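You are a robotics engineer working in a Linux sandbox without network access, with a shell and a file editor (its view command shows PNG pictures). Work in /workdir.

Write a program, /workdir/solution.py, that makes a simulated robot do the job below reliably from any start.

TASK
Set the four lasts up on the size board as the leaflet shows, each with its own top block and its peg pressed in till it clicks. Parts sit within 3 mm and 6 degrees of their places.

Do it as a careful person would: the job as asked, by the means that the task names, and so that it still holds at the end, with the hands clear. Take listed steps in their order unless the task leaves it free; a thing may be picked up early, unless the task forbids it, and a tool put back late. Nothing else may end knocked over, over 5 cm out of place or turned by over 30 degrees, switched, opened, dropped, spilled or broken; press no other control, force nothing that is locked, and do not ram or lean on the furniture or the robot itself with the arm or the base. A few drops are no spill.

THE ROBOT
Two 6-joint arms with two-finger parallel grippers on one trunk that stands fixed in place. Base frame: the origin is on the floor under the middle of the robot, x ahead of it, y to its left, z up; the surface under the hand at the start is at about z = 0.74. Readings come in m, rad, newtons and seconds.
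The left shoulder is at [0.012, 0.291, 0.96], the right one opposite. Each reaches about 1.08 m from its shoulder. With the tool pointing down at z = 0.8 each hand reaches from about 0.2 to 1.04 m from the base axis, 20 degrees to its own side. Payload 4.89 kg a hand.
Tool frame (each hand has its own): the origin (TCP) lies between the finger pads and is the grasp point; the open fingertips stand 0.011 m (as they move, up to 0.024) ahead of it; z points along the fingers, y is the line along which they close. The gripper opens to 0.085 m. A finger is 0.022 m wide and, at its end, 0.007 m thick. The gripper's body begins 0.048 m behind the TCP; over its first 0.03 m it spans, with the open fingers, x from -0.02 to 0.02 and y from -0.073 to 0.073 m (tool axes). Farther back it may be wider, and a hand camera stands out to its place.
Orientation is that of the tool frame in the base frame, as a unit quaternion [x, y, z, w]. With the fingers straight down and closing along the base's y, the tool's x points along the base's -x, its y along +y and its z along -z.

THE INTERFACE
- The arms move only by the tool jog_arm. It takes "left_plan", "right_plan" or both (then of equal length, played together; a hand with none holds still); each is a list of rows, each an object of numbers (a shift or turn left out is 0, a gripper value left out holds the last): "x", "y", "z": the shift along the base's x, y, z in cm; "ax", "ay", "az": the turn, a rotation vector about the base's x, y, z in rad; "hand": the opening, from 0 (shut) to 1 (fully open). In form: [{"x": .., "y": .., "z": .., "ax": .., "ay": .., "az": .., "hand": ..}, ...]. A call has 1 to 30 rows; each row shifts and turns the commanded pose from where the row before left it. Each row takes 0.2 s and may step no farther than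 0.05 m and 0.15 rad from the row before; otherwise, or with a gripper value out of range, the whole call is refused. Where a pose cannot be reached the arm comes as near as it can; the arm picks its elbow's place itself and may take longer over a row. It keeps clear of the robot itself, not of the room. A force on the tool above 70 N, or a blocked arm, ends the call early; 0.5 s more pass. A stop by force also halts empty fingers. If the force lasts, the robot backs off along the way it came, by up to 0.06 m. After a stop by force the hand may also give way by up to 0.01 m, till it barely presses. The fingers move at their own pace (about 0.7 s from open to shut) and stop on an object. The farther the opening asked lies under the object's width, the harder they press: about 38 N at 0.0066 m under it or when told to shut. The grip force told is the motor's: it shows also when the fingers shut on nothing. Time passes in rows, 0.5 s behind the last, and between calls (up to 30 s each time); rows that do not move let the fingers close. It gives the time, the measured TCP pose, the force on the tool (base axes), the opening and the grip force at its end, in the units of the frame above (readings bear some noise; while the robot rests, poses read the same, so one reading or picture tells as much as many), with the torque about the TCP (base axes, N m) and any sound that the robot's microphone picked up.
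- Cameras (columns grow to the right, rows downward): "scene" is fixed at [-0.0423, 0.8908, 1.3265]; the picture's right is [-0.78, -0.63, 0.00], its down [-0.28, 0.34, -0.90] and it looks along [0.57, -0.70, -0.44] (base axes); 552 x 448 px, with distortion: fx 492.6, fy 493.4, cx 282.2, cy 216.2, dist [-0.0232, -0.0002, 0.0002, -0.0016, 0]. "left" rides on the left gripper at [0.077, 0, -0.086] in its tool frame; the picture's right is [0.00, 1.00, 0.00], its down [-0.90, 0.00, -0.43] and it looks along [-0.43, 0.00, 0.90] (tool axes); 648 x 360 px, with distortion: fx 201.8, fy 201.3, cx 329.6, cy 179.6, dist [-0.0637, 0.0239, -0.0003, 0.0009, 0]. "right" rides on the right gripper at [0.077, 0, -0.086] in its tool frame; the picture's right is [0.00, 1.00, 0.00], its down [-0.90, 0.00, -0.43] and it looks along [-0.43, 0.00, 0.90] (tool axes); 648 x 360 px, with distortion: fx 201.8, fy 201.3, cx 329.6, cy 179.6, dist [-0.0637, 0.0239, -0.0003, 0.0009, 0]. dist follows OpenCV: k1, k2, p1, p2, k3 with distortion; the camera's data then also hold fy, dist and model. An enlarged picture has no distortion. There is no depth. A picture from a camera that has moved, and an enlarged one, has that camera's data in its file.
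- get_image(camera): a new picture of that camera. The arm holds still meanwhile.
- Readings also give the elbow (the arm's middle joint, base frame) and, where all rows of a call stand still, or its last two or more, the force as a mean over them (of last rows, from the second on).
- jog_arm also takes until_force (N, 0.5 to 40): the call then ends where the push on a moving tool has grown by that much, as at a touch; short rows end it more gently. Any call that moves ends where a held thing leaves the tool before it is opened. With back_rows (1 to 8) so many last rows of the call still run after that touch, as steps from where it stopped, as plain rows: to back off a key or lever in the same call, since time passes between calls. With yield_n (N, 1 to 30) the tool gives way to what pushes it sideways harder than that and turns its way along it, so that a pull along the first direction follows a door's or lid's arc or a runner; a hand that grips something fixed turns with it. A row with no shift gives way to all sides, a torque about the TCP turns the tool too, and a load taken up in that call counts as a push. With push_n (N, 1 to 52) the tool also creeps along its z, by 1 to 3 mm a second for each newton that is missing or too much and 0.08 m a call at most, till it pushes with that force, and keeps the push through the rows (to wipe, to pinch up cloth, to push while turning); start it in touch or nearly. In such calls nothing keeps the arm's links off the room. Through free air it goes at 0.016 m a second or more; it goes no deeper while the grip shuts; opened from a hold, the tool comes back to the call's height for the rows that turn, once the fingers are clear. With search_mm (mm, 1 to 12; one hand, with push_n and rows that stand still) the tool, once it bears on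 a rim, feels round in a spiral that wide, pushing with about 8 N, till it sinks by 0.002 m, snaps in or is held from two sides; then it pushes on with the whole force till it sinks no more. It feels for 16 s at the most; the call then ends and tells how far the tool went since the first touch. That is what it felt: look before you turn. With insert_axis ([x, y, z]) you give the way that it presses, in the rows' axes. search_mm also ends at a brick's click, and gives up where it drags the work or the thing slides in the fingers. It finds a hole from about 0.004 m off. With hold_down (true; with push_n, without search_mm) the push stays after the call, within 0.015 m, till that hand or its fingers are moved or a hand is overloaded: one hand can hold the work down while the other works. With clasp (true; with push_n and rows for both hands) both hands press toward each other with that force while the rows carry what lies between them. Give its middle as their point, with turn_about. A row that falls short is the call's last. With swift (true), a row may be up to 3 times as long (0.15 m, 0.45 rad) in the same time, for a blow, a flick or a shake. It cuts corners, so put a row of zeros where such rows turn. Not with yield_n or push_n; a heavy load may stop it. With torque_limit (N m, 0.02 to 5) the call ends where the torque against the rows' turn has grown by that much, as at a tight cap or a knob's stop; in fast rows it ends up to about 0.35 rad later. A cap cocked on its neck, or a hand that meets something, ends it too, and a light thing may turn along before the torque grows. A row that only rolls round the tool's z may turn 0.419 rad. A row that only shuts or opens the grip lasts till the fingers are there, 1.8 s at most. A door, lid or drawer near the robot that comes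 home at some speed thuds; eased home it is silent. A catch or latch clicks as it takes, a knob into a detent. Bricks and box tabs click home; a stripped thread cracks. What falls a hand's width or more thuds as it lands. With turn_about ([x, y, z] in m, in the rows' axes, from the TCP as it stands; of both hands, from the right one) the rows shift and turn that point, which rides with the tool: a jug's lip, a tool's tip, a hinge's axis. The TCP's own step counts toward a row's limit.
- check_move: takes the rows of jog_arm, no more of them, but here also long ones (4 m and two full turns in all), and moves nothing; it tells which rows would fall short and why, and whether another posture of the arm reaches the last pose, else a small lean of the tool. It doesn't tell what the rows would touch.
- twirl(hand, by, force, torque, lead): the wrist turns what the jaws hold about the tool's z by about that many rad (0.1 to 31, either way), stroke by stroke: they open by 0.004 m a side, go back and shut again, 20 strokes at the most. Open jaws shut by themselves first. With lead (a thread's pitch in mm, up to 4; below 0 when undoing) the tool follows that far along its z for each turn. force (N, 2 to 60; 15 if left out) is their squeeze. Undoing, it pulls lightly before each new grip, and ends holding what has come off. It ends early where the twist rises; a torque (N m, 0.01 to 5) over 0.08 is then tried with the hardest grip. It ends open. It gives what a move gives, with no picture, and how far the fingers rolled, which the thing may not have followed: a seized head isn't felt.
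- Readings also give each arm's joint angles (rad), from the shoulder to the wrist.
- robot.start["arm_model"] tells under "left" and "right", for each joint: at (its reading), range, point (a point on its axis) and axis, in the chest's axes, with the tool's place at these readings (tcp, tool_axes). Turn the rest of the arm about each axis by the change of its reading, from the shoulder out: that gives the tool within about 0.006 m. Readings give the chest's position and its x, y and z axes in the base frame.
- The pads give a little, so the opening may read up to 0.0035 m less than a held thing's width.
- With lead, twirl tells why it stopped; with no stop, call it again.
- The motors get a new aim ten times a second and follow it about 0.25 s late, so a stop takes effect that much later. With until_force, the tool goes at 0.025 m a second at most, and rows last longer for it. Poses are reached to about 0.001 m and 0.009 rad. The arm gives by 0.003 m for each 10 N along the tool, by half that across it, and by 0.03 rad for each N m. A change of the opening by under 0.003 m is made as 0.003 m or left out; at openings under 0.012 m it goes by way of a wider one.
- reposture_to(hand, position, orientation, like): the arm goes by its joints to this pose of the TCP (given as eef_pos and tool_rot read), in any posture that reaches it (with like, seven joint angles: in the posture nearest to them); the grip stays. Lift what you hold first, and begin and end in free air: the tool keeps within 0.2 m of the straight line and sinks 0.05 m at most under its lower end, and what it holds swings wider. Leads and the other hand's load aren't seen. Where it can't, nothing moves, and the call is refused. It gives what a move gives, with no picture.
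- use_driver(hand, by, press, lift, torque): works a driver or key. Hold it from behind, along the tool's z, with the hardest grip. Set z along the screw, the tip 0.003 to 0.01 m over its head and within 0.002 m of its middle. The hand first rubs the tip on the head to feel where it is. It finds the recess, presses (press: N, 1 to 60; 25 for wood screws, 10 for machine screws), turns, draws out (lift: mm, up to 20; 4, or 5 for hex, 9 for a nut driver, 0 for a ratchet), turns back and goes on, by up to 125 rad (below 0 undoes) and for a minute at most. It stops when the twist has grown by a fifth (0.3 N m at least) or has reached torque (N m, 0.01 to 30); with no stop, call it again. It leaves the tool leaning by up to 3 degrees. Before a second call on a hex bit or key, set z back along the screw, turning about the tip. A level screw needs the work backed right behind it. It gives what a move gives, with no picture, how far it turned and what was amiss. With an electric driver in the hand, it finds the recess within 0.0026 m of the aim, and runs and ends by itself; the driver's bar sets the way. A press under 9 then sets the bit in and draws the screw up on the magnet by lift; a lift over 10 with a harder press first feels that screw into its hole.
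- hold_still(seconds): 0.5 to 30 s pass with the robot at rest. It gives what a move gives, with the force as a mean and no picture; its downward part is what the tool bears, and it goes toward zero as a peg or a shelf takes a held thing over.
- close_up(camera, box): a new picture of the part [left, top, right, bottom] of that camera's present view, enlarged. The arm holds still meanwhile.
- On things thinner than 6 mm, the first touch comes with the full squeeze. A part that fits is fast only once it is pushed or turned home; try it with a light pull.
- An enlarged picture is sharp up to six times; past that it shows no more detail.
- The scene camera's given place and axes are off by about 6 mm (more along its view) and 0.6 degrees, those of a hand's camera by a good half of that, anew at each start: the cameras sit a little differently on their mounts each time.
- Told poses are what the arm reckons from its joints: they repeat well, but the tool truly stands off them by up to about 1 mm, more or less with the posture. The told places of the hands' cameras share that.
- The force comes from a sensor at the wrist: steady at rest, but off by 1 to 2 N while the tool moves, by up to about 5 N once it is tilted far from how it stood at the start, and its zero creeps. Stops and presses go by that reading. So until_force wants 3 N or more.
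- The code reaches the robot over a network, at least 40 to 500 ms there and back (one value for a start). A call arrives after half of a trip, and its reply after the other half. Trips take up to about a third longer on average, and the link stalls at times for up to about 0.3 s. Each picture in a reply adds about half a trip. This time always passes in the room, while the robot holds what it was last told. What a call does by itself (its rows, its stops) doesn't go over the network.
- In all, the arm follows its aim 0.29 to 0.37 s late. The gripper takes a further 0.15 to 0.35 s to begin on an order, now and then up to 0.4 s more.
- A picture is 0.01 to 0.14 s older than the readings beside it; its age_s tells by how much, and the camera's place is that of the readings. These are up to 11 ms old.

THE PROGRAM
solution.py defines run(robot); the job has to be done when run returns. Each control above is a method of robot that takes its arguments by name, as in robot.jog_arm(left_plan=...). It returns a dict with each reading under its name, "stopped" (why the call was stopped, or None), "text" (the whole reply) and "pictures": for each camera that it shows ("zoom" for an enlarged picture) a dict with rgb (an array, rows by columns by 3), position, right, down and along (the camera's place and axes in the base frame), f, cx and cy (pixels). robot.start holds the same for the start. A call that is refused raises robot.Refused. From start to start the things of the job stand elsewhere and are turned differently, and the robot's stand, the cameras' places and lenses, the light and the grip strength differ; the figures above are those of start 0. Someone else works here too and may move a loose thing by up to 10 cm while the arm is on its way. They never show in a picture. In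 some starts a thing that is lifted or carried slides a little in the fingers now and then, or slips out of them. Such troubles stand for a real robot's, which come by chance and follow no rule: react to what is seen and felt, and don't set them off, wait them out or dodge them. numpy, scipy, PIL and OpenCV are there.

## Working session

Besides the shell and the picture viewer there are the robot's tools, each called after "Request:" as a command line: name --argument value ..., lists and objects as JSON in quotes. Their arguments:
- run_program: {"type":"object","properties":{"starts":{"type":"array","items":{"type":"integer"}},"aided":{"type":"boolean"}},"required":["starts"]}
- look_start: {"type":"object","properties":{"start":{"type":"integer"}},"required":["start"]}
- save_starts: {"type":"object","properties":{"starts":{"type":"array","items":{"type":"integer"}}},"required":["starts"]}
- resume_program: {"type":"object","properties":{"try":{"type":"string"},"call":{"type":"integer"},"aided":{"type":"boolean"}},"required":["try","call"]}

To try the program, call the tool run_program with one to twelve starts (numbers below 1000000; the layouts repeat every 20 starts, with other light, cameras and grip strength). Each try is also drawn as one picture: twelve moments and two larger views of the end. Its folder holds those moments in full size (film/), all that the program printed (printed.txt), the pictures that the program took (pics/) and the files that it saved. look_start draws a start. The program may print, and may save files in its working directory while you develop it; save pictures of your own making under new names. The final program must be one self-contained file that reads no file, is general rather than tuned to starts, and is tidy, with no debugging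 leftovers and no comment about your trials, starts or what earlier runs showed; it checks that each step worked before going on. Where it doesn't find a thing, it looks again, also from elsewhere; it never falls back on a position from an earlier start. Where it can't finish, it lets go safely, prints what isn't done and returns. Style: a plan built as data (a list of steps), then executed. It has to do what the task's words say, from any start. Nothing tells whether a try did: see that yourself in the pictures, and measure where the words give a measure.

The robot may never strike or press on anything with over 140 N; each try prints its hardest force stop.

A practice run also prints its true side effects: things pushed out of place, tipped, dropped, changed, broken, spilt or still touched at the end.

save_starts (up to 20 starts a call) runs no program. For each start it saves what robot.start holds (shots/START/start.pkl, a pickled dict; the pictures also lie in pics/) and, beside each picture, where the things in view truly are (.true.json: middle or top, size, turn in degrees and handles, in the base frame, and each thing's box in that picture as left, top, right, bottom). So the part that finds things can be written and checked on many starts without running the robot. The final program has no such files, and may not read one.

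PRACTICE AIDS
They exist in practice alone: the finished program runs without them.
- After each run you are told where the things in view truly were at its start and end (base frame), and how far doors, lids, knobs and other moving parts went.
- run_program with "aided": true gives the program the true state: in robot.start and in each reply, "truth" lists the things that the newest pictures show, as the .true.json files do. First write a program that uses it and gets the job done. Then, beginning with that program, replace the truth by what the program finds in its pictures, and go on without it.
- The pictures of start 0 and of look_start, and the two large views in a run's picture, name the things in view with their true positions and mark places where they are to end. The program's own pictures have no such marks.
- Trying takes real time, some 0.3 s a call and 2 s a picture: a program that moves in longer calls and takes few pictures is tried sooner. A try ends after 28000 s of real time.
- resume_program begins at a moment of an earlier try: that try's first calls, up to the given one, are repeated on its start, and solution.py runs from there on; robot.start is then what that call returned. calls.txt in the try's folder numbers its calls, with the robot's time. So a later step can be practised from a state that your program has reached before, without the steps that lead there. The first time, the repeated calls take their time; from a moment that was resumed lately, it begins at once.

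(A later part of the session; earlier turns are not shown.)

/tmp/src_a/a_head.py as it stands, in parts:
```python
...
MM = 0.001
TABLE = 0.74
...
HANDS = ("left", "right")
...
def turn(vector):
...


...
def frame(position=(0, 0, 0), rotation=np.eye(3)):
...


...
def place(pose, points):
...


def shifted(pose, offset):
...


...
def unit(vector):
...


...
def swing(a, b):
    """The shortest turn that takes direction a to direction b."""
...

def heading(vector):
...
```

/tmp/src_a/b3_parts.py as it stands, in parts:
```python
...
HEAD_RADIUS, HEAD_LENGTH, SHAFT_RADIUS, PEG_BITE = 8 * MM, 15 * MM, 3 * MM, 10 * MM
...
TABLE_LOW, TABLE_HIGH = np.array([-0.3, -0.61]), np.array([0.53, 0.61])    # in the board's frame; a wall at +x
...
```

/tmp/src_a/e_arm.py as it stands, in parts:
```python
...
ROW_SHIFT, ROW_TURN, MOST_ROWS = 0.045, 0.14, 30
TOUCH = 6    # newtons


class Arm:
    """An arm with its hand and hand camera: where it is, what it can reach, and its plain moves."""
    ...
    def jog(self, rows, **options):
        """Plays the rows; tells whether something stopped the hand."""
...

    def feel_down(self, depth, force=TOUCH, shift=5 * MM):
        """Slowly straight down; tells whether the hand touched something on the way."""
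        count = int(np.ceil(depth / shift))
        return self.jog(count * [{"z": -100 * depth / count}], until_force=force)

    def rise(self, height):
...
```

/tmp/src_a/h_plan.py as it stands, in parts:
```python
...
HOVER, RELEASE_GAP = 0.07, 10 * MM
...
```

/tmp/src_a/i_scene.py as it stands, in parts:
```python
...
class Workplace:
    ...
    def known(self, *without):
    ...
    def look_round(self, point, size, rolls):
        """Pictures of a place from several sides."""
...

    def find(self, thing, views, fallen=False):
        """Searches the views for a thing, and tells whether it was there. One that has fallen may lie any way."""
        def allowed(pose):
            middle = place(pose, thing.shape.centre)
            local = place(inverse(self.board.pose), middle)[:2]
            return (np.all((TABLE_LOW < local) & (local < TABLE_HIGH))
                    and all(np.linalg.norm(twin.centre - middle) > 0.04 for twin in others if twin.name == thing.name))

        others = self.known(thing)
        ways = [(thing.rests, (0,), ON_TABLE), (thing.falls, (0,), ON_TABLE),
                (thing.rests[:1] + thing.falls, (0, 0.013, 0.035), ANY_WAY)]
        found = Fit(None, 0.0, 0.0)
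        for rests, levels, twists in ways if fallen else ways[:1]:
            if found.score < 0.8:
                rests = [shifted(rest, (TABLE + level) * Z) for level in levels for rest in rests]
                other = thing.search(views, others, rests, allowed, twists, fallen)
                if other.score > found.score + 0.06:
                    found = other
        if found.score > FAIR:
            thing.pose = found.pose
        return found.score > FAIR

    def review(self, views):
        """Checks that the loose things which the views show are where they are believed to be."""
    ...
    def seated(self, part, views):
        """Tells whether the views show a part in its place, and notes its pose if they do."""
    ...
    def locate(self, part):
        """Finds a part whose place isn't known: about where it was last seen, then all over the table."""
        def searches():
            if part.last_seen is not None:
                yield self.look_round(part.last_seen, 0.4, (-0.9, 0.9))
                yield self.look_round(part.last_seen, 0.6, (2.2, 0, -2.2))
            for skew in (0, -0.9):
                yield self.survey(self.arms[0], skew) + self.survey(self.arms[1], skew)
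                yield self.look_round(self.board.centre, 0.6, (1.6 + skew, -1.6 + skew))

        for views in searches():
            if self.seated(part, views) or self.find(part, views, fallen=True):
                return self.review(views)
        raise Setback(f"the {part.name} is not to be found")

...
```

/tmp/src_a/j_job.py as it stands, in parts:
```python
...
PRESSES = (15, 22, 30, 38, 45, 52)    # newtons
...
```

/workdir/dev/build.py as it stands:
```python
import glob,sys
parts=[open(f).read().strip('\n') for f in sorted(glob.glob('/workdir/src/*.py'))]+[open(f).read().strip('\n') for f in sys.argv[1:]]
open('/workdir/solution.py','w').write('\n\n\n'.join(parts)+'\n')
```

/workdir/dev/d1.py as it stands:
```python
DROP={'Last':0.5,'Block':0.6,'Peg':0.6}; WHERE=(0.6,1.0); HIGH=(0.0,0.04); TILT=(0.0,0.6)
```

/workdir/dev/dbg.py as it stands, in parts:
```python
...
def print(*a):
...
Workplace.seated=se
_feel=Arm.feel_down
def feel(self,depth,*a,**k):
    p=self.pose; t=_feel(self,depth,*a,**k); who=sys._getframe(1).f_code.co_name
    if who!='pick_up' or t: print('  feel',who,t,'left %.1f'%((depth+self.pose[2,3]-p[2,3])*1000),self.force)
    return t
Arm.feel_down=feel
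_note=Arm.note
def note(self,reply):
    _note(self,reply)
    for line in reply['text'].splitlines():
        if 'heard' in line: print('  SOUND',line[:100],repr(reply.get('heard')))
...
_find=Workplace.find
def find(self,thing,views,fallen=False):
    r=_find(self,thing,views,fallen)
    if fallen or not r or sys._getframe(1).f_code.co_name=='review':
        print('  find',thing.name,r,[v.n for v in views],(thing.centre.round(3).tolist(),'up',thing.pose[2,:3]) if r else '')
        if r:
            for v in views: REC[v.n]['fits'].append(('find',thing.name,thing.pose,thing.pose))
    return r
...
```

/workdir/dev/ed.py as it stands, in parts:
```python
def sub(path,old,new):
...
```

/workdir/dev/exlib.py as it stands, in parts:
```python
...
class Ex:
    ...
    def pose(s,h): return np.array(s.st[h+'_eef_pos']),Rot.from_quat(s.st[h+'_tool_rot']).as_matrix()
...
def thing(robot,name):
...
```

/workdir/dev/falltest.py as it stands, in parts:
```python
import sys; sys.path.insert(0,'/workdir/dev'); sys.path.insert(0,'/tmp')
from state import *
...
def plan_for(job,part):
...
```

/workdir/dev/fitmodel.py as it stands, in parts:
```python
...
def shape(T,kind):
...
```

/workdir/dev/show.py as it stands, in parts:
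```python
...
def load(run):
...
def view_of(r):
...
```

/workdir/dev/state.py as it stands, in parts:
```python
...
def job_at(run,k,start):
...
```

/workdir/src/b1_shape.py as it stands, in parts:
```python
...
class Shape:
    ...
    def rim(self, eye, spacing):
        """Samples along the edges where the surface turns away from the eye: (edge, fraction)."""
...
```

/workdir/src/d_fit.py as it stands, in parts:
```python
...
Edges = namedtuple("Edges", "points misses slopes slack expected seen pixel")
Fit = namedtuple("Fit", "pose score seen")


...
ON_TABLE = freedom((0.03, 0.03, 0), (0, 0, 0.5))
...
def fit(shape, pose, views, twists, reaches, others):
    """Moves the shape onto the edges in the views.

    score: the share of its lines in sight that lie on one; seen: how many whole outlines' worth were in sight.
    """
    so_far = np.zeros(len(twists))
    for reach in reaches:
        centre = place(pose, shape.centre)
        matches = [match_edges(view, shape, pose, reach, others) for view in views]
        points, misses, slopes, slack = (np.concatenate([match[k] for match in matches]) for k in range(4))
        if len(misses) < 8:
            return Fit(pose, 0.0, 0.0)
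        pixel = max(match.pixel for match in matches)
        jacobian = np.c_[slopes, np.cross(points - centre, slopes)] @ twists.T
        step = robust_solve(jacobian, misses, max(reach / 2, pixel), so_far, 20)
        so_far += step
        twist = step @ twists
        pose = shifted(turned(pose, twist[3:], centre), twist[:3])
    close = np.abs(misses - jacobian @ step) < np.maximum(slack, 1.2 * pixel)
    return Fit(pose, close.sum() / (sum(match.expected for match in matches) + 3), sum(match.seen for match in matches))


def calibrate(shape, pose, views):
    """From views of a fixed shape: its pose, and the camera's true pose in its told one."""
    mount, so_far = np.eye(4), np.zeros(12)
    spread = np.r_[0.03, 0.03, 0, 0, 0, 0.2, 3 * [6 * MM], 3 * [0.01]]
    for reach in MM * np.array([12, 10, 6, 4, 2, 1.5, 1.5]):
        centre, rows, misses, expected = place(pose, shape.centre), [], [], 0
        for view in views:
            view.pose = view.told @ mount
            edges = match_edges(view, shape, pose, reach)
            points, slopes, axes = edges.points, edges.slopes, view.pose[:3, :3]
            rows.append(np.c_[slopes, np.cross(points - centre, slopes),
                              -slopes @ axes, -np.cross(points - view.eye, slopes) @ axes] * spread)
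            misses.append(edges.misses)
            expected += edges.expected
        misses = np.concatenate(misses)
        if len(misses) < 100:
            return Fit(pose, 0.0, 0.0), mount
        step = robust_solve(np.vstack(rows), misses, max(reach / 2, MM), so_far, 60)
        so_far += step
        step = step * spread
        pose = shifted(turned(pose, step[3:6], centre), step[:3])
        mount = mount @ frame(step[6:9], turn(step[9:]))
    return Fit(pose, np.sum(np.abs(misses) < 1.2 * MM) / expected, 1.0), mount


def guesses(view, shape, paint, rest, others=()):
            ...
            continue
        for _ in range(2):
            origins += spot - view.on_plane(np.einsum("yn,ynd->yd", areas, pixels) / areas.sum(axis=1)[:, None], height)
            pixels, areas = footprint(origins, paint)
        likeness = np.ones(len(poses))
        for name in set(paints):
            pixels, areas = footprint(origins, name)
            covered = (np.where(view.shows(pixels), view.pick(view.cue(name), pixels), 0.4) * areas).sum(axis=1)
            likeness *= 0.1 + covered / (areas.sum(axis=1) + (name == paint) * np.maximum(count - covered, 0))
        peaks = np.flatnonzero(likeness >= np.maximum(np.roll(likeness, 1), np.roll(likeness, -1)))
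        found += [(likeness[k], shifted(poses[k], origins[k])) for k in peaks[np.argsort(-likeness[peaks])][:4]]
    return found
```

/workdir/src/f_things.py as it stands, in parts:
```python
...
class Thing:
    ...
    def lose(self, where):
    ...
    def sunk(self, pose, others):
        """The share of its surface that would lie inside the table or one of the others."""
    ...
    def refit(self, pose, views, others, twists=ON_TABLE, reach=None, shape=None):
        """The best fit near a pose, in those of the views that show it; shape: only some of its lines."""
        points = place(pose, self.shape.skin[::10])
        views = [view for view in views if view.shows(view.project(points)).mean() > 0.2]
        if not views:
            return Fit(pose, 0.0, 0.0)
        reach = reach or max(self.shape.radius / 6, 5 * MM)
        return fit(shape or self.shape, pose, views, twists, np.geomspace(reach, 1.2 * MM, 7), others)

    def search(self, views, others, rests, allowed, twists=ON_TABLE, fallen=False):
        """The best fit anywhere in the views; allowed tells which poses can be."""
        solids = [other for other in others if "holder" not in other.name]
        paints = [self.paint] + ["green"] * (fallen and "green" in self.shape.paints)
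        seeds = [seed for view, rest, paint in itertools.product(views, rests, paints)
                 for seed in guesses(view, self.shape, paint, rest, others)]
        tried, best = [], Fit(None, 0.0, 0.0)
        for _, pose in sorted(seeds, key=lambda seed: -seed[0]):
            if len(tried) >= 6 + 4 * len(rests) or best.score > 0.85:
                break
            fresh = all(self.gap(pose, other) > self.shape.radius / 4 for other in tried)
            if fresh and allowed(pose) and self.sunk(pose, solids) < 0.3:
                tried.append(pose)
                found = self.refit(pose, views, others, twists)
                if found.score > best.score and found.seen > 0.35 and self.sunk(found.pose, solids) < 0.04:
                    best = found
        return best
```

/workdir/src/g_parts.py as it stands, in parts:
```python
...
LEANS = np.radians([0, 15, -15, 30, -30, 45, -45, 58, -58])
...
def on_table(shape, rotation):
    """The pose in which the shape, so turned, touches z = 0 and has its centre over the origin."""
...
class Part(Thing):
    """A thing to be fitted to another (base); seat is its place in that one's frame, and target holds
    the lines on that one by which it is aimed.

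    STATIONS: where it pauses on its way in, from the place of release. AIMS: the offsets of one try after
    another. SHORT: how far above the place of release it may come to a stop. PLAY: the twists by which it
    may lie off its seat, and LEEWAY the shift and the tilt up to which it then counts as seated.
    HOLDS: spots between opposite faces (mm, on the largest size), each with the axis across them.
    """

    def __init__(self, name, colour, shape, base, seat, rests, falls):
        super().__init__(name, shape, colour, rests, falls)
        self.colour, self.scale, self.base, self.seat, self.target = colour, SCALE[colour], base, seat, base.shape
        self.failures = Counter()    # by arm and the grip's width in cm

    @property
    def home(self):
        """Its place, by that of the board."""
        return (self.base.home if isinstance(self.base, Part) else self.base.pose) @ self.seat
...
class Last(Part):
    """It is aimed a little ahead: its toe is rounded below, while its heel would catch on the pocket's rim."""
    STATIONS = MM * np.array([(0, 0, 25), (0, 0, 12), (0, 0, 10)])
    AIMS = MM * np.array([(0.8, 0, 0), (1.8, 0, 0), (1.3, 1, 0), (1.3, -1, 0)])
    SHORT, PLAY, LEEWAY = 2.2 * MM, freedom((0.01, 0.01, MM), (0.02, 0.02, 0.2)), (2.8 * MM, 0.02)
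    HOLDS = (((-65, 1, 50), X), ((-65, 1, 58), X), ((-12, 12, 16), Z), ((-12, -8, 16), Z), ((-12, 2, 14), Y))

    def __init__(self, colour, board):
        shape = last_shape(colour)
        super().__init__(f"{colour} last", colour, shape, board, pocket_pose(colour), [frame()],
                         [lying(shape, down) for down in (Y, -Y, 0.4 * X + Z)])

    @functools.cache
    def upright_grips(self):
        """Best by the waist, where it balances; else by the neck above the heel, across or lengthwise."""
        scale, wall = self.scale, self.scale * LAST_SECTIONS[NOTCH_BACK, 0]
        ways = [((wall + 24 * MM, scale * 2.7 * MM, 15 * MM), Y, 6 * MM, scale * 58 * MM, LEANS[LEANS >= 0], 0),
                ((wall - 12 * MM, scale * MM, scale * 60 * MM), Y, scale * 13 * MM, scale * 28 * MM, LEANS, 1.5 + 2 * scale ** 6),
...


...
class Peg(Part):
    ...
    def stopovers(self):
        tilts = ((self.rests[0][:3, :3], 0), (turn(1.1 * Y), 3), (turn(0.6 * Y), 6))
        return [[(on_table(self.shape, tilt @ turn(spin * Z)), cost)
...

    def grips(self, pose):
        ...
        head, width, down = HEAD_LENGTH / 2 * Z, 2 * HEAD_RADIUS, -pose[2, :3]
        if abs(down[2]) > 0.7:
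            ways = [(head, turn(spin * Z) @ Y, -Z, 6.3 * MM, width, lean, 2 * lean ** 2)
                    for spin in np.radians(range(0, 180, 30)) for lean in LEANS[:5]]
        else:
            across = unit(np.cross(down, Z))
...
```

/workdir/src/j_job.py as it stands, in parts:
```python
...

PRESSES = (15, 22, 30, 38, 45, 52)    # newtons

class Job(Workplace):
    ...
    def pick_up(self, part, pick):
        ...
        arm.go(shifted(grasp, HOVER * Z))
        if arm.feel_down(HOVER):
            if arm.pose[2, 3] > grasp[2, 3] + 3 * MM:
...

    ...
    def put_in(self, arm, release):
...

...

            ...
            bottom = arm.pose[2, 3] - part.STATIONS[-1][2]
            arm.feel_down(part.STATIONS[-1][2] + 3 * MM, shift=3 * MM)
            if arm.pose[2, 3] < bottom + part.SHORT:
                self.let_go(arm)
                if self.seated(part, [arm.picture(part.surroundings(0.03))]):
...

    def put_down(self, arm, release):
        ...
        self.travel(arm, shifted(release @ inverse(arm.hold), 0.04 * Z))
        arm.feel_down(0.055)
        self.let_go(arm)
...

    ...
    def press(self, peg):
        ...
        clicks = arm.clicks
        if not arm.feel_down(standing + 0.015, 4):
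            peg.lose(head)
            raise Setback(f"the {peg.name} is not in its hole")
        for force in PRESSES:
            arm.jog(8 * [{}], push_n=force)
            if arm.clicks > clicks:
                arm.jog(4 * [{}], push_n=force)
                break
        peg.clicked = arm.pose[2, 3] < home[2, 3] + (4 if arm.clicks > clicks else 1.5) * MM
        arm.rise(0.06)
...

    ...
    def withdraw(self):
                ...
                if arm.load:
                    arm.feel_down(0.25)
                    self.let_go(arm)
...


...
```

View /workdir/pics/a.png

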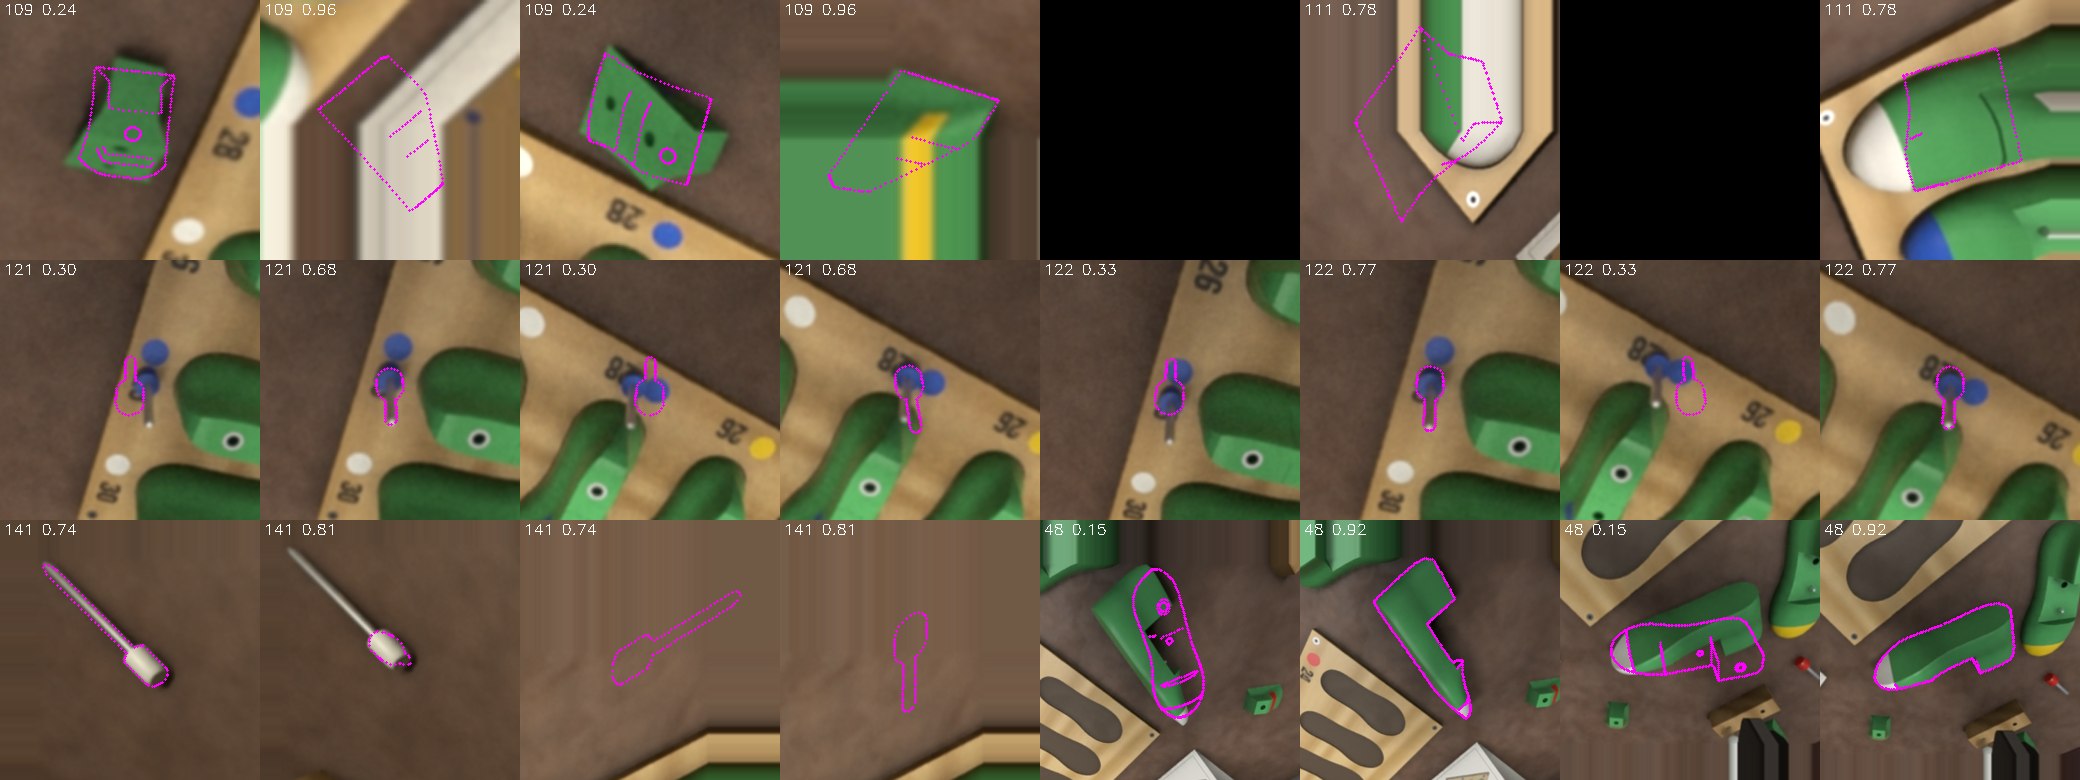

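```bash
cd /workdir && cat > /tmp/e7.py <<'EOF'
import sys; sys.path.insert(0,'dev')
from ed import sub
sub('d_fit.py','''            likeness *= 0.1 + covered / (areas.sum(axis=1) + (name == paint) * np.maximum(count - covered, 0))
''','''            unexplained = (name == paint) * np.maximum(count - covered, 0)
            likeness *= 0.1 + (covered + 0.01 * count) / (areas.sum(axis=1) + unexplained + 0.014 * count)
''')
sub('d_fit.py','''Fit = namedtuple("Fit", "pose score seen")
''','''

class Fit(namedtuple("Fit", "pose score seen", defaults=(None, 0, 0))):
    """score: the share of a shape's lines in sight that lie on an edge; seen: how many outlines' worth were in sight."""

    @property
    def worth(self):
        return self.score * min(self.seen / 1.5, 1) ** 0.3
''')
sub('d_fit.py','''    """Moves the shape onto the edges in the views.

    score: the share of its lines in sight that lie on one; seen: how many whole outlines' worth were in sight.
    """
''','''    """Moves the shape onto the edges in the views, looking for them within one reach after another."""
''')
sub('d_fit.py','''            return Fit(pose, 0.0, 0.0)
''','''            return Fit(pose)
''')
sub('d_fit.py','return Fit(pose, 0.0, 0.0), mount','return Fit(pose), mount')
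sub('f_things.py','return Fit(pose, 0.0, 0.0)','return Fit(pose)')
sub('f_things.py','[], Fit(None, 0.0, 0.0)','[], Fit()')
sub('f_things.py','or best.score > 0.85:','or (best.score > 0.85 and best.seen > 0.8):')
sub('f_things.py','if found.score > best.score and found.seen','if found.worth > best.worth and found.seen')
sub('i_scene.py','''        found = Fit(None, 0.0, 0.0)
''','''        found = Fit()
''')
sub('i_scene.py','''            if found.score < 0.8:
                rests''','''            if found.worth < 0.78:
                rests''')
sub('i_scene.py','''                if other.score > found.score + 0.06:
''','''                if other.worth > found.worth + 0.06 and (twists is ON_TABLE or other.seen > 1.1):
''')
EOF
python3 /tmp/e7.py; cd dev; timeout 570 python3 findtest.py
```

```text
149 cases 170s longest 13s scores of good [0.69  0.774 0.848 0.9  ]
82 021_start66 113 blue peg found err 329 tilt 176 [0.69, 0.66, 0.69] ([0.459, -0.358, 0.746], 84)
103 021_start69 108 yellow peg found err 5 tilt 94 [0.34, 0.39, 0.87] ([0.634, 0.106, 0.76], 84)
110 021_start70 63 blue top block MISSED None [0.0, 0.0, 0.49] ([0.572, 0.03, 0.753], 142)
111 021_start70 66 blue top block MISSED None [0.0, 0.0, 0.69] ([0.572, 0.03, 0.753], 142)
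121 021_start70 129 blue peg found None [0.31, 0.33, 0.68] None
122 021_start70 134 blue peg found None [0.33, 0.38, 0.77] None
123 021_start70 136 blue peg found None [0.38, 0.0, 0.67] None
124 021_start70 138 blue peg found None [0.35, 0.44, 0.55] None
125 021_start70 140 blue peg found None [0.36, 0.47, 0.69] None
126 021_start70 142 blue peg found None [0.47, 0.34, 0.67] None
127 021_start70 144 blue peg found None [0.34, 0.37, 0.56] None
128 021_start70 146 blue peg found None [0.35, 0.39, 0.53] None
129 021_start70 148 blue peg found None [0.36, 0.0, 0.66] None
133 021_start72 56 white top block found err 5 tilt 13 [0.0, 0.0, 0.72] ([0.6, -0.083, 0.813], 21)
```

```bash
cd /workdir && python3 - <<'EOF'
import pickle
L=pickle.load(open('runs/021_start68/log.pkl','rb')); print(L[81]['call'])
EOF
sed -n 305,324p runs/021_start68/calls.txt | tr '\n' ';'; cat > dev/probe.py <<'EOF'
def run(robot):
    r=robot.start; side=min(HANDS,key=lambda h:r[h+'_eef_pos'][2]); print(side,r[side+'_eef_pos'],r[side+'_contact_force'])
    for F in (20,20,20,20,20,25,30,35,40,45,30):
        z=r[side+'_eef_pos'][2]
        r=robot.jog_arm(**{side+'_plan':6*[{'z':-100*0.0003*F/6}]+3*[{}]})
        print(F,'moved %.1f z %.1f'%((z-r[side+'_eef_pos'][2])*1000,r[side+'_eef_pos'][2]*1000),r[side+'_contact_force'],r.get('heard'),r['stopped'])
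EOF
python3 dev/build.py dev/probe.py
```

```text
308
305 729.1 s jog_arm;306 731.1 s jog_arm;307 733.1 s jog_arm;308 733.4 s close_up;309 735.2 s jog_arm;310 737.0 s jog_arm;311 740.5 s jog_arm;312 742.8 s jog_arm;313 745.4 s jog_arm;314 748.0 s jog_arm;315 750.5 s jog_arm;316 752.3 s jog_arm;317 754.3 s jog_arm;318 755.6 s jog_arm;319 757.2 s jog_arm;320 759.0 s jog_arm;321 763.4 s jog_arm;322 763.7 s close_up;323 765.7 s jog_arm;324 769.6 s jog_arm;
```

Request:
resume_program --try "021_start68" --call 312

```text
start 68: the program ran to its end; ended at 772 s after 11 calls; force stops 1, the hardest at 73 N; side effects: ls peg3 is still touched; picture: runs/022_start68/film.png
truly, at the start (base frame, m): red-toed last middle [0.685, -0.354, 0.77], turned 159.0 degrees; red-striped top block middle [0.829, 0.033, 0.758], turned -43.0 degrees; yellow-toed last middle [0.697, 0.251, 0.773], turned -6.0 degrees; yellow-striped top block middle [0.937, -0.435, 0.759], turned -158.0 degrees; blue-toed last middle [0.683, -0.246, 0.775], turned 0.0 degrees; blue-striped top block middle [0.837, 0.197, 0.761], turned -96.0 degrees; white-toed last middle [0.905, 0.361, 0.778], turned -102.0 degrees; white-striped top block middle [0.919, -0.296, 0.762], turned 141.0 degrees; locking peg middle [0.565, 0.398, 0.746], turned 13.0 degrees; locking peg middle [0.855, -0.417, 0.746], turned -9.0 degrees; locking peg middle [0.689, -0.443, 0.778], turned -90.0 degrees; locking peg middle [0.745, 0.423, 0.78], turned -90.0 degrees
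truly, at the end (base frame, m): red-toed last middle [0.675, 0.122, 0.78], turned 0.0 degrees; red-striped top block middle [0.669, 0.124, 0.792], turned 0.0 degrees; yellow-toed last middle [0.682, 0.037, 0.783], turned 0.0 degrees; yellow-striped top block middle [0.676, 0.038, 0.796], turned 0.0 degrees; blue-toed last middle [0.687, -0.052, 0.785], turned 0.0 degrees; blue-striped top block middle [0.681, -0.05, 0.8], turned 0.0 degrees; white-toed last middle [0.697, -0.141, 0.788], turned 0.0 degrees; white-striped top block middle [0.69, -0.14, 0.803], turned 0.0 degrees; locking peg middle [0.565, 0.398, 0.746], turned 13.0 degrees; locking peg middle [0.855, -0.417, 0.746], turned -9.0 degrees; locking peg middle [0.689, -0.443, 0.778], turned -90.0 degrees; locking peg middle [0.673, -0.139, 0.806], turned -58.0 degrees; last leaflet middle [0.976, -0.01, 0.873], turned -90.0 degrees
right [0.6719, -0.1389, 0.894] [0.2, -0.6, 0.2]
20 moved 3.3 z 890.7 [0.7, -0.3, 4.8] None None
20 moved 2.4 z 888.3 [-0.1, -0.7, 12.0] None None
20 moved 5.7 z 882.6 [0.2, -0.8, 12.4] None None
20 moved 6.4 z 876.2 [0.0, -1.2, 12.2] None None
20 moved 6.3 z 869.9 [0.6, -0.9, 12.2] None None
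25 moved 5.4 z 864.5 [-0.3, -0.6, 13.8] snap None
30 moved 0.1 z 864.4 [-5.7, -2.7, 33.4] None None
35 moved 0.0 z 864.4 [-11.3, -4.9, 56.6] None None
40 moved 0.1 z 864.3 [-2.3, -0.5, 5.2] None stopped in row 5 (right hand): the force on the tool passed its limit at 73 N (the readings are from after the stop); the commanded pose is now the measured one
45 moved 0.1 z 864.2 [-7.5, -4.0, 32.6] None None
30 moved 0.1 z 864.1 [-12.1, -5.6, 51.4] None None
```

```bash
cd /workdir && cat > /tmp/e8.py <<'EOF'
import sys; sys.path.insert(0,'dev')
from ed import sub
sub('e_arm.py','''TOUCH = 6    # newtons
''','''TOUCH, GIVE = 6, 0.3 * MM    # the force of a touch, and how far the arm gives for each newton
''')
sub('e_arm.py','''    def feel_down(self, depth, force=TOUCH, shift=5 * MM):
        """Slowly straight down; tells whether the hand touched something on the way."""
        count = int(np.ceil(depth / shift))
        return self.jog(count * [{"z": -100 * depth / count}], until_force=force)
''','''    def feel(self, offset, force=TOUCH, shift=5 * MM):
        """Slowly in a straight line; tells whether the hand touched something on the way."""
        count = math.ceil(np.linalg.norm(offset) / shift)
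        return self.jog(count * [dict(zip("xyz", (100 * offset / count).tolist()))], until_force=force)

    def bear_down(self, force):
        """One step down, short enough not to press with more than that force."""
        self.jog(3 * [{"z": -100 * min((force - self.force[2]) * GIVE, 6 * MM) / 3}] + 2 * [{}])
''')
sub('g_parts.py','''    """It is aimed a little ahead: its toe is rounded below, while its heel would catch on the pocket's rim."""
''','''    """It is aimed a little ahead and then drawn back: its toe is rounded below, but its heel would catch on the rim."""
''')
sub('g_parts.py','''[(0.8, 0, 0), (1.8, 0, 0), (1.3, 1, 0), (1.3, -1, 0)])
''','''[(1.8, 0, 0), (3, 0, 0), (2.3, 1, 0), (2.3, -1, 0)])
    DRAW_BACK = 6 * MM
''')
sub('g_parts.py','(0.02, 0.02, 0.2)), (2.8 * MM, 0.02)','(0.02, 0.02, 0.2)), (2.3 * MM, 0.02)')
sub('g_parts.py','''    HOLDS: spots between opposite faces (mm, on the largest size), each with the axis across them.
    """
''','''    HOLDS: spots between opposite faces (mm, on the largest size), each with the axis across them.
    """
    DRAW_BACK = 0    # how far at most it is drawn back to a stop once it is down
''')
sub('g_parts.py','''        if abs(down[2]) > 0.7:
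            ways = [(head, turn(spin * Z) @ Y, -Z, 6.3 * MM, width, lean, 2 * lean ** 2)
                    for spin in np.radians(range(0, 180, 30)) for lean in LEANS[:5]]
''','''        sides = [turn(spin * Z) @ Y for spin in np.radians(range(0, 180, 30))]
        if down[2] < -0.7:
            ways = [(head, across, -Z, 6.3 * MM, width, lean, 2 * lean ** 2) for across in sides for lean in LEANS[:5]]
        elif down[2] > 0.7:
            ways = [(-24 * MM * Z, across, Z, 8 * MM, 2 * SHAFT_RADIUS, lean, 0) for across in sides for lean in LEANS]
''')
sub('j_job.py','PRESSES = (15, 22, 30, 38, 45, 52)    # newtons','FIRM, HARDEST = 18, 54    # newtons')
sub('j_job.py','if arm.feel_down(HOVER):','if arm.feel(-HOVER * Z):')
sub('j_job.py','''            arm.feel_down(part.STATIONS[-1][2] + 3 * MM, shift=3 * MM)
            if arm.pose[2, 3] < bottom + part.SHORT:
''','''            arm.feel(-(part.STATIONS[-1][2] + 5 * MM) * Z, shift=3 * MM)
            if arm.pose[2, 3] < bottom + part.SHORT:
                if part.DRAW_BACK:
                    arm.rise(0.8 * MM)
                    arm.feel(-part.DRAW_BACK * base[:3, 0], shift=0.8 * MM)
''')
sub('j_job.py','arm.feel_down(0.055)','arm.feel(-0.055 * Z)')
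sub('j_job.py','arm.feel_down(0.25)','arm.feel(-0.25 * Z)')
sub('j_job.py','if not arm.feel_down(standing + 0.015, 4):','if not arm.feel(-(standing + 0.015) * Z, 4):')
sub('j_job.py','''        for force in PRESSES:
            arm.jog(8 * [{}], push_n=force)
            if arm.clicks > clicks:
                arm.jog(4 * [{}], push_n=force)
                break
''','''        for _ in range(20):
            force = FIRM if arm.clicks > clicks else HARDEST
            if arm.force[2] > force - 4 or arm.pose[2, 3] < home[2, 3] - 5 * MM:
                break
            arm.bear_down(force)
''')
sub('i_scene.py','def find(self, thing, views, fallen=False):','def find(self, thing, views, fallen=False, decoys=()):')
sub('i_scene.py','''            return (np.all((TABLE_LOW < local) & (local < TABLE_HIGH))
                    and all(np.linalg.norm(twin.centre - middle) > 0.04 for twin in others if twin.name == thing.name))

        others = self.known(thing)
''','''            return (np.all((TABLE_LOW < local) & (local < TABLE_HIGH))
                    and all(math.dist(spot, middle) > thing.shape.radius / 2 for spot in taken))

        others = self.known(thing)
        taken = [twin.centre for twin in others if twin.name == thing.name] + list(decoys)
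''')
sub('i_scene.py','''        for views in searches():
            if self.seated(part, views) or self.find(part, views, fallen=True):
                return self.review(views)
''','''        decoys = []
        for views in searches():
            if self.seated(part, views):
                return
            while len(decoys) < 8 and self.find(part, views, True, decoys):
                close = self.look_round(part.centre, 2 * part.shape.radius + 0.12, (-0.9, 0.9))
                if self.seated(part, close) or self.find(part, close, True, decoys):
                    return self.review(views)
                decoys.append(part.centre)
                part.lose(part.last_seen)
''')
sub('i_scene.py','''then all over the table."""''','''then all over the table.
        What the wide views suggest is checked from close by."""''')
sub('f_things.py','''self.sunk(found.pose, solids) < 0.04:
                    best = found''','''self.sunk(found.pose, solids) < 0.04:
                    best = found if allowed(found.pose) else best''')
sub('/workdir/dev/dbg.py','''_feel=Arm.feel_down
def feel(self,depth,*a,**k):
    p=self.pose; t=_feel(self,depth,*a,**k); who=sys._getframe(1).f_code.co_name
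    if who!='pick_up' or t: print('  feel',who,t,'left %.1f'%((depth+self.pose[2,3]-p[2,3])*1000),self.force)
    return t
Arm.feel_down=feel''','''_feel=Arm.feel
def feel(self,off,*a,**k):
    p=self.pose; t=_feel(self,off,*a,**k); who=sys._getframe(1).f_code.co_name if off[2]<-0.002 else 'back'
    if who!='pick_up' or t: print('  feel',who,t,'left %.1f'%((off-self.pose[:3,3]+p[:3,3])@unit(off)*1000-2*(who=='put_in')),self.force)
    return t
Arm.feel=feel
_bd=Arm.bear_down
def bd(self,f):
    _bd(self,f); print('  push %.1f %.0f'%(self.pose[2,3]*1000,self.force[2]))
Arm.bear_down=bd''')
sub('/workdir/dev/dbg.py','''def find(self,thing,views,fallen=False):
    r=_find(self,thing,views,fallen)''','''def find(self,thing,views,fallen=False,decoys=()):
    r=_find(self,thing,views,fallen,decoys)''')
EOF
python3 /tmp/e8.py; grep -n feel_down src/* dev/d*.py; cat > /tmp/hs.py <<'EOF'
import sys; sys.path.insert(0,'/workdir/dev')
sys.argv=['x','0','0']
exec(open('/workdir/dev/falltest.py').read())
job,L=job_at('021_start70',134,70); part=job.pegs[1]
job.find(part,[view_of(L[134]),view_of(L[135])],True)
for _ in range(3):
    t=time.time(); m,s=plan_for(job,part); print(part.centre,part.pose[2,:3],s,time.time()-t)
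    if not m: break
    part.pose=shifted(on_table(part.shape,swing(m.release[:3,:3]@part.rests[0][2,:3],Z)@m.release[:3,:3]) if 0 else turn(heading(m.release[:3,2])*Z).__class__ and frame(rotation=turn(heading(m.release[:3,2])*Z))@on_table(part.shape,part.rests[0][:3,:3]),np.r_[place(m.release,part.shape.centre)[:2],TABLE])
EOF
python3 /tmp/hs.py
```

```text
[0.6292 0.0456 0.7735] [ 0.0013 -0.0087 -1.    ] NONE(44) 1.770963430404663
```

```bash
cd /workdir && python3 - <<'EOF'
import sys; sys.path.insert(0,'dev')
from ed import sub
sub('g_parts.py','(turn(1.1 * Y), 3), (turn(0.6 * Y), 6))','(turn(1.1 * Y), 3), (turn(2.1 * Y), 3), (turn(0.6 * Y), 6))')
EOF
python3 /tmp/hs.py; echo "DROP={'Last':0.3,'Block':0.5,'Peg':0.5}; WHERE=(0.85,1.0); HIGH=(0.0,0.02); TILT=(0.0,0.3)" > dev/d1.py && python3 dev/build.py dev/dbg.py dev/d1.py dev/drop.py && python3 -c "
import solution" && rm -f dbg.txt
```

```text
[0.6292 0.0456 0.7735] [ 0.0013 -0.0087 -1.    ] [l 6 X6 29/29 z-0.5] 1.5611093044281006
[0.5145 0.0415 0.7476] [-0.986   0.1298  0.1043] [l 2 Y16 39/44 D] 0.1020958423614502
```

Request:
run_program --starts '[73,74,78,61,62,65]' --aided true

```text
start 73: the program ran to its end; ended at 1536 s after 699 calls; force stops 0; side effects: none; picture: runs/023_start73/film.png
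truly, at the start (base frame, m): red-toed last middle [0.469, -0.311, 0.77], turned 26.0 degrees; red-striped top block middle [0.829, 0.588, 0.758], turned -169.0 degrees; yellow-toed last middle [0.686, 0.327, 0.773], turned -2.0 degrees; yellow-striped top block middle [0.952, -0.239, 0.759], turned 62.0 degrees; blue-toed last middle [0.667, -0.162, 0.775], turned -16.0 degrees; blue-striped top block middle [0.826, 0.039, 0.761], turned -80.0 degrees; white-toed last middle [0.587, 0.445, 0.778], turned -8.0 degrees; white-striped top block middle [0.82, -0.196, 0.762], turned -115.0 degrees; locking peg middle [0.816, 0.511, 0.746], turned 110.0 degrees; locking peg middle [0.814, -0.282, 0.746], turned 158.0 degrees; locking peg middle [0.689, -0.343, 0.778], turned -90.0 degrees; locking peg middle [0.745, 0.523, 0.78], turned -90.0 degrees
truly, at the end (base frame, m): red-toed last middle [0.674, 0.221, 0.78], turned 0.0 degrees; red-striped top block middle [0.669, 0.222, 0.792], turned 0.0 degrees; yellow-toed last middle [0.681, 0.137, 0.783], turned 1.0 degrees; yellow-striped top block middle [0.675, 0.137, 0.796], turned 1.0 degrees; blue-toed last middle [0.689, 0.049, 0.785], turned -1.0 degrees; blue-striped top block middle [0.683, 0.05, 0.8], turned -1.0 degrees; white-toed last middle [0.694, -0.042, 0.788], turned 1.0 degrees; white-striped top block middle [0.687, -0.041, 0.803], turned 1.0 degrees; locking peg middle [0.656, 0.223, 0.795], turned -111.0 degrees; locking peg middle [0.661, 0.138, 0.799], turned -130.0 degrees; locking peg middle [0.667, 0.051, 0.802], turned 10.0 degrees; locking peg middle [0.671, -0.04, 0.806], turned 132.0 degrees

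start 74: the program ran to its end; ended at 1866 s after 759 calls; force stops 0; side effects: none; picture: runs/023_start74/film.png
truly, at the start (base frame, m): red-toed last middle [0.531, -0.367, 0.77], turned 3.0 degrees; red-striped top block middle [0.711, 0.532, 0.758], turned 113.0 degrees; yellow-toed last middle [0.583, 0.227, 0.773], turned 17.0 degrees; yellow-striped top block middle [0.497, -0.503, 0.759], turned 141.0 degrees; blue-toed last middle [0.507, -0.265, 0.775], turned 171.0 degrees; blue-striped top block middle [0.824, 0.408, 0.761], turned -41.0 degrees; white-toed last middle [0.542, 0.35, 0.778], turned -5.0 degrees; white-striped top block middle [0.835, -0.269, 0.762], turned -30.0 degrees; locking peg middle [0.552, 0.442, 0.746], turned -2.0 degrees; locking peg middle [0.793, -0.49, 0.746], turned 27.0 degrees; locking peg middle [0.589, -0.443, 0.778], turned -90.0 degrees; locking peg middle [0.645, 0.423, 0.78], turned -90.0 degrees; last leaflet middle [0.851, 0.007, 0.873], turned -82.0 degrees
truly, at the end (base frame, m): red-toed last middle [0.575, 0.122, 0.78], turned -1.0 degrees; red-striped top block middle [0.57, 0.122, 0.792], turned -1.0 degrees; yellow-toed last middle [0.581, 0.037, 0.783], turned 0.0 degrees; yellow-striped top block middle [0.575, 0.038, 0.796], turned 0.0 degrees; blue-toed last middle [0.587, -0.052, 0.785], turned 0.0 degrees; blue-striped top block middle [0.581, -0.051, 0.8], turned 0.0 degrees; white-toed last middle [0.594, -0.141, 0.788], turned 0.0 degrees; white-striped top block middle [0.596, -0.134, 0.813], turned -7.0 degrees; locking peg middle [0.552, 0.442, 0.746], turned -2.0 degrees; locking peg middle [0.793, -0.49, 0.746], turned 27.0 degrees; locking peg middle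 [0.589, -0.443, 0.778], turned -90.0 degrees; locking peg middle [0.563, -0.324, 0.746], turned -8.0 degrees
Not done: set the white peg in its place
Not done: press the white peg in till it clicks
Not done: set the blue peg in its place
Not done: press the blue peg in till it clicks
Not done: set the yellow peg in its place
Not done: press the yellow peg in till it clicks
Not done: set the red peg in its place
Not done: press the red peg in till it clicks
Not done: look the board over

start 78: the program ran to its end; ended at 1442 s after 664 calls; force stops 0; side effects: none; picture: runs/023_start78/film.png
truly, at the start (base frame, m): red-toed last middle [0.485, -0.201, 0.77], turned -3.0 degrees; red-striped top block middle [0.728, 0.202, 0.758], turned 109.0 degrees; yellow-toed last middle [0.523, 0.289, 0.773], turned 175.0 degrees; yellow-striped top block middle [0.7, -0.257, 0.759], turned 125.0 degrees; blue-toed last middle [0.578, -0.492, 0.775], turned -156.0 degrees; blue-striped top block middle [0.692, 0.292, 0.761], turned -109.0 degrees; white-toed last middle [0.468, 0.465, 0.778], turned 120.0 degrees; white-striped top block middle [0.837, -0.282, 0.762], turned -54.0 degrees; locking peg middle [0.819, 0.425, 0.746], turned -134.0 degrees; locking peg middle [0.46, -0.354, 0.746], turned -152.0 degrees; locking peg middle [0.589, -0.393, 0.778], turned -90.0 degrees; locking peg middle [0.645, 0.473, 0.78], turned -90.0 degrees; last leaflet middle [0.875, 0.056, 0.873], turned -89.0 degrees
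truly, at the end (base frame, m): red-toed last middle [0.574, 0.172, 0.78], turned 1.0 degrees; red-striped top block middle [0.569, 0.173, 0.792], turned 1.0 degrees; yellow-toed last middle [0.581, 0.086, 0.783], turned 0.0 degrees; yellow-striped top block middle [0.576, 0.087, 0.796], turned 0.0 degrees; blue-toed last middle [0.587, -0.002, 0.785], turned 0.0 degrees; blue-striped top block middle [0.581, -0.001, 0.8], turned 0.0 degrees; white-toed last middle [0.594, -0.092, 0.788], turned 0.0 degrees; white-striped top block middle [0.588, -0.091, 0.803], turned 0.0 degrees; locking peg middle [0.556, 0.173, 0.795], turned 177.0 degrees; locking peg middle [0.561, 0.088, 0.799], turned -17.0 degrees; locking peg middle [0.565, 0.0, 0.802], turned -154.0 degrees; locking peg middle [0.571, -0.09, 0.806], turned 73.0 degrees

start 61: the program ran to its end; ended at 1534 s after 598 calls; force stops 0; side effects: none; picture: runs/023_start61/film.png
truly, at the start (base frame, m): red-toed last middle [0.354, -0.42, 0.77], turned -116.0 degrees; red-striped top block middle [0.435, 0.447, 0.758], turned 10.0 degrees; yellow-toed last middle [0.617, 0.174, 0.773], turned 16.0 degrees; yellow-striped top block middle [0.825, -0.467, 0.759], turned 116.0 degrees; blue-toed last middle [0.523, -0.296, 0.775], turned -5.0 degrees; blue-striped top block middle [0.745, 0.418, 0.761], turned 58.0 degrees; white-toed last middle [0.404, 0.238, 0.778], turned -148.0 degrees; white-striped top block middle [0.724, -0.403, 0.762], turned -156.0 degrees; locking peg middle [0.843, 0.326, 0.746], turned -96.0 degrees; locking peg middle [0.622, -0.398, 0.746], turned -48.0 degrees; locking peg middle [0.589, -0.493, 0.778], turned -90.0 degrees; locking peg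 middle [0.645, 0.373, 0.78], turned -90.0 degrees; last leaflet middle [0.837, -0.07, 0.873], turned -87.0 degrees
truly, at the end (base frame, m): red-toed last middle [0.576, 0.071, 0.78], turned 0.0 degrees; red-striped top block middle [0.571, 0.072, 0.792], turned 0.0 degrees; yellow-toed last middle [0.581, -0.013, 0.783], turned 0.0 degrees; yellow-striped top block middle [0.575, -0.012, 0.796], turned 0.0 degrees; blue-toed last middle [0.587, -0.102, 0.785], turned 0.0 degrees; blue-striped top block middle [0.581, -0.101, 0.8], turned 0.0 degrees; white-toed last middle [0.594, -0.192, 0.788], turned 0.0 degrees; white-striped top block middle [0.587, -0.19, 0.803], turned 0.0 degrees; locking peg middle [0.557, 0.073, 0.796], turned 132.0 degrees; locking peg middle [0.561, -0.011, 0.799], turned 43.0 degrees; locking peg middle [0.565, -0.1, 0.802], turned -122.0 degrees; locking peg middle [0.571, -0.19, 0.806], turned 90.0 degrees

start 62: the program ran to its end; ended at 2137 s after 625 calls; force stops 0; side effects: none; picture: runs/023_start62/film.png
truly, at the start (base frame, m): red-toed last middle [0.674, -0.278, 0.77], turned -6.0 degrees; red-striped top block middle [0.88, 0.382, 0.758], turned 3.0 degrees; yellow-toed last middle [0.475, 0.281, 0.773], turned 8.0 degrees; yellow-striped top block middle [0.694, -0.18, 0.759], turned 17.0 degrees; blue-toed last middle [0.481, -0.183, 0.775], turned 11.0 degrees; blue-striped top block middle [0.846, 0.291, 0.761], turned 95.0 degrees; white-toed last middle [0.564, 0.39, 0.778], turned 8.0 degrees; white-striped top block middle [0.729, -0.389, 0.762], turned 160.0 degrees; locking peg middle [0.71, 0.5, 0.746], turned 9.0 degrees; locking peg middle [0.559, -0.451, 0.746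], turned 48.0 degrees; locking peg middle [0.589, -0.393, 0.778], turned -90.0 degrees; locking peg middle [0.645, 0.473, 0.78], turned -90.0 degrees; last leaflet middle [0.855, -0.002, 0.873], turned -89.0 degrees
truly, at the end (base frame, m): red-toed last middle [0.574, 0.172, 0.78], turned 0.0 degrees; red-striped top block middle [0.88, 0.382, 0.758], turned 3.0 degrees; yellow-toed last middle [0.583, 0.087, 0.783], turned -1.0 degrees; yellow-striped top block middle [0.552, 0.044, 0.769], turned -20.0 degrees; blue-toed last middle [0.588, -0.002, 0.785], turned 0.0 degrees; blue-striped top block middle [0.582, -0.001, 0.8], turned -1.0 degrees; white-toed last middle [0.594, -0.092, 0.788], turned -1.0 degrees; white-striped top block middle [0.587, -0.09, 0.803], turned -2.0 degrees; locking peg middle [0.71, 0.5, 0.746], turned 9.0 degrees; locking peg middle [0.559, -0.451, 0.746], turned 48.0 degrees; locking peg middle [0.589, -0.393, 0.778], turned -90.0 degrees; locking peg middle [0.645, 0.473, 0.78], turned -90.0 degrees
Not done: set the yellow top block in its place
Not done: set the red top block in its place
Not done: set the white peg in its place
Not done: press the white peg in till it clicks
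Not done: set the blue peg in its place
Not done: press the blue peg in till it clicks
Not done: set the yellow peg in its place
Not done: press the yellow peg in till it clicks
Not done: set the red peg in its place
Not done: press the red peg in till it clicks
Not done: look the board over

start 65: the program crashed; ended at 964 s after 384 calls; force stops 0; side effects: none; picture: runs/023_start65/film.png
truly, at the start (base frame, m): red-toed last middle [0.43, -0.347, 0.77], turned -92.0 degrees; red-striped top block middle [0.616, 0.572, 0.758], turned -84.0 degrees; yellow-toed last middle [0.531, 0.327, 0.773], turned -1.0 degrees; yellow-striped top block middle [0.726, -0.395, 0.759], turned -76.0 degrees; blue-toed last middle [0.556, -0.203, 0.775], turned -6.0 degrees; blue-striped top block middle [0.744, 0.348, 0.761], turned 44.0 degrees; white-toed last middle [0.468, 0.487, 0.778], turned 119.0 degrees; white-striped top block middle [0.555, -0.484, 0.762], turned -48.0 degrees; locking peg middle [0.656, 0.317, 0.746], turned -145.0 degrees; locking peg middle [0.695, -0.145, 0.746], turned -168.0 degrees; locking peg middle [0.589, -0.393, 0.778], turned -90.0 degrees; locking peg middle [0.645, 0.473, 0.78], turned -90.0 degrees; last leaflet middle [0.869, 0.053, 0.873], turned -93.0 degrees
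truly, at the end (base frame, m): red-toed last middle [0.574, 0.171, 0.78], turned 0.0 degrees; red-striped top block middle [0.569, 0.173, 0.792], turned 0.0 degrees; yellow-toed last middle [0.581, 0.086, 0.783], turned 0.0 degrees; yellow-striped top block middle [0.575, 0.088, 0.796], turned 0.0 degrees; blue-toed last middle [0.587, -0.001, 0.785], turned 1.0 degrees; blue-striped top block middle [0.581, -0.001, 0.8], turned 2.0 degrees; white-toed last middle [0.594, -0.091, 0.788], turned 0.0 degrees; white-striped top block middle [0.587, -0.09, 0.803], turned 0.0 degrees; locking peg middle [0.656, 0.317, 0.746], turned -145.0 degrees; locking peg middle [0.695, -0.145, 0.746], turned -168.0 degrees; locking peg middle [0.407, 0.032, 0.746], turned 114.0 degrees; locking peg middle [0.57, -0.089, 0.806], turned 123.0 degrees; last leaflet middle [0.869, 0.053, 0.873], turned -93.0 degrees
Traceback (most recent call last):
  File "solution.py", line 1839, in run
    try: _run(Proxy(robot))
         ~~~~^^^^^^^^^^^^^^
  File "solution.py", line 1736, in run
    job.free_hands()
    ~~~~~~~~~~~~~~^^
  File "solution.py", line 1691, in free_hands
    self.recover(part, arm.pose[:3, 3])
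    ~~~~~~~~~~~~^^^^^^^^^^^^^^^^^^^^^^^
  File "solution.py", line 1680, in recover
    if last.fitted and min(math.dist(last.centre[:2], point[:2]) for point in (where, part.centre)) < 0.15:
                                                                                      ^^^^^^^^^^^
  File "solution.py", line 887, in centre
    return place(self.pose, self.shape.centre)
  File "solution.py", line 47, in place
    return np.asarray(points) @ pose[:3, :3].T + pose[:3, 3]
                                ~~~~^^^^^^^^
TypeError: 'NoneType' object is not subscriptable
```

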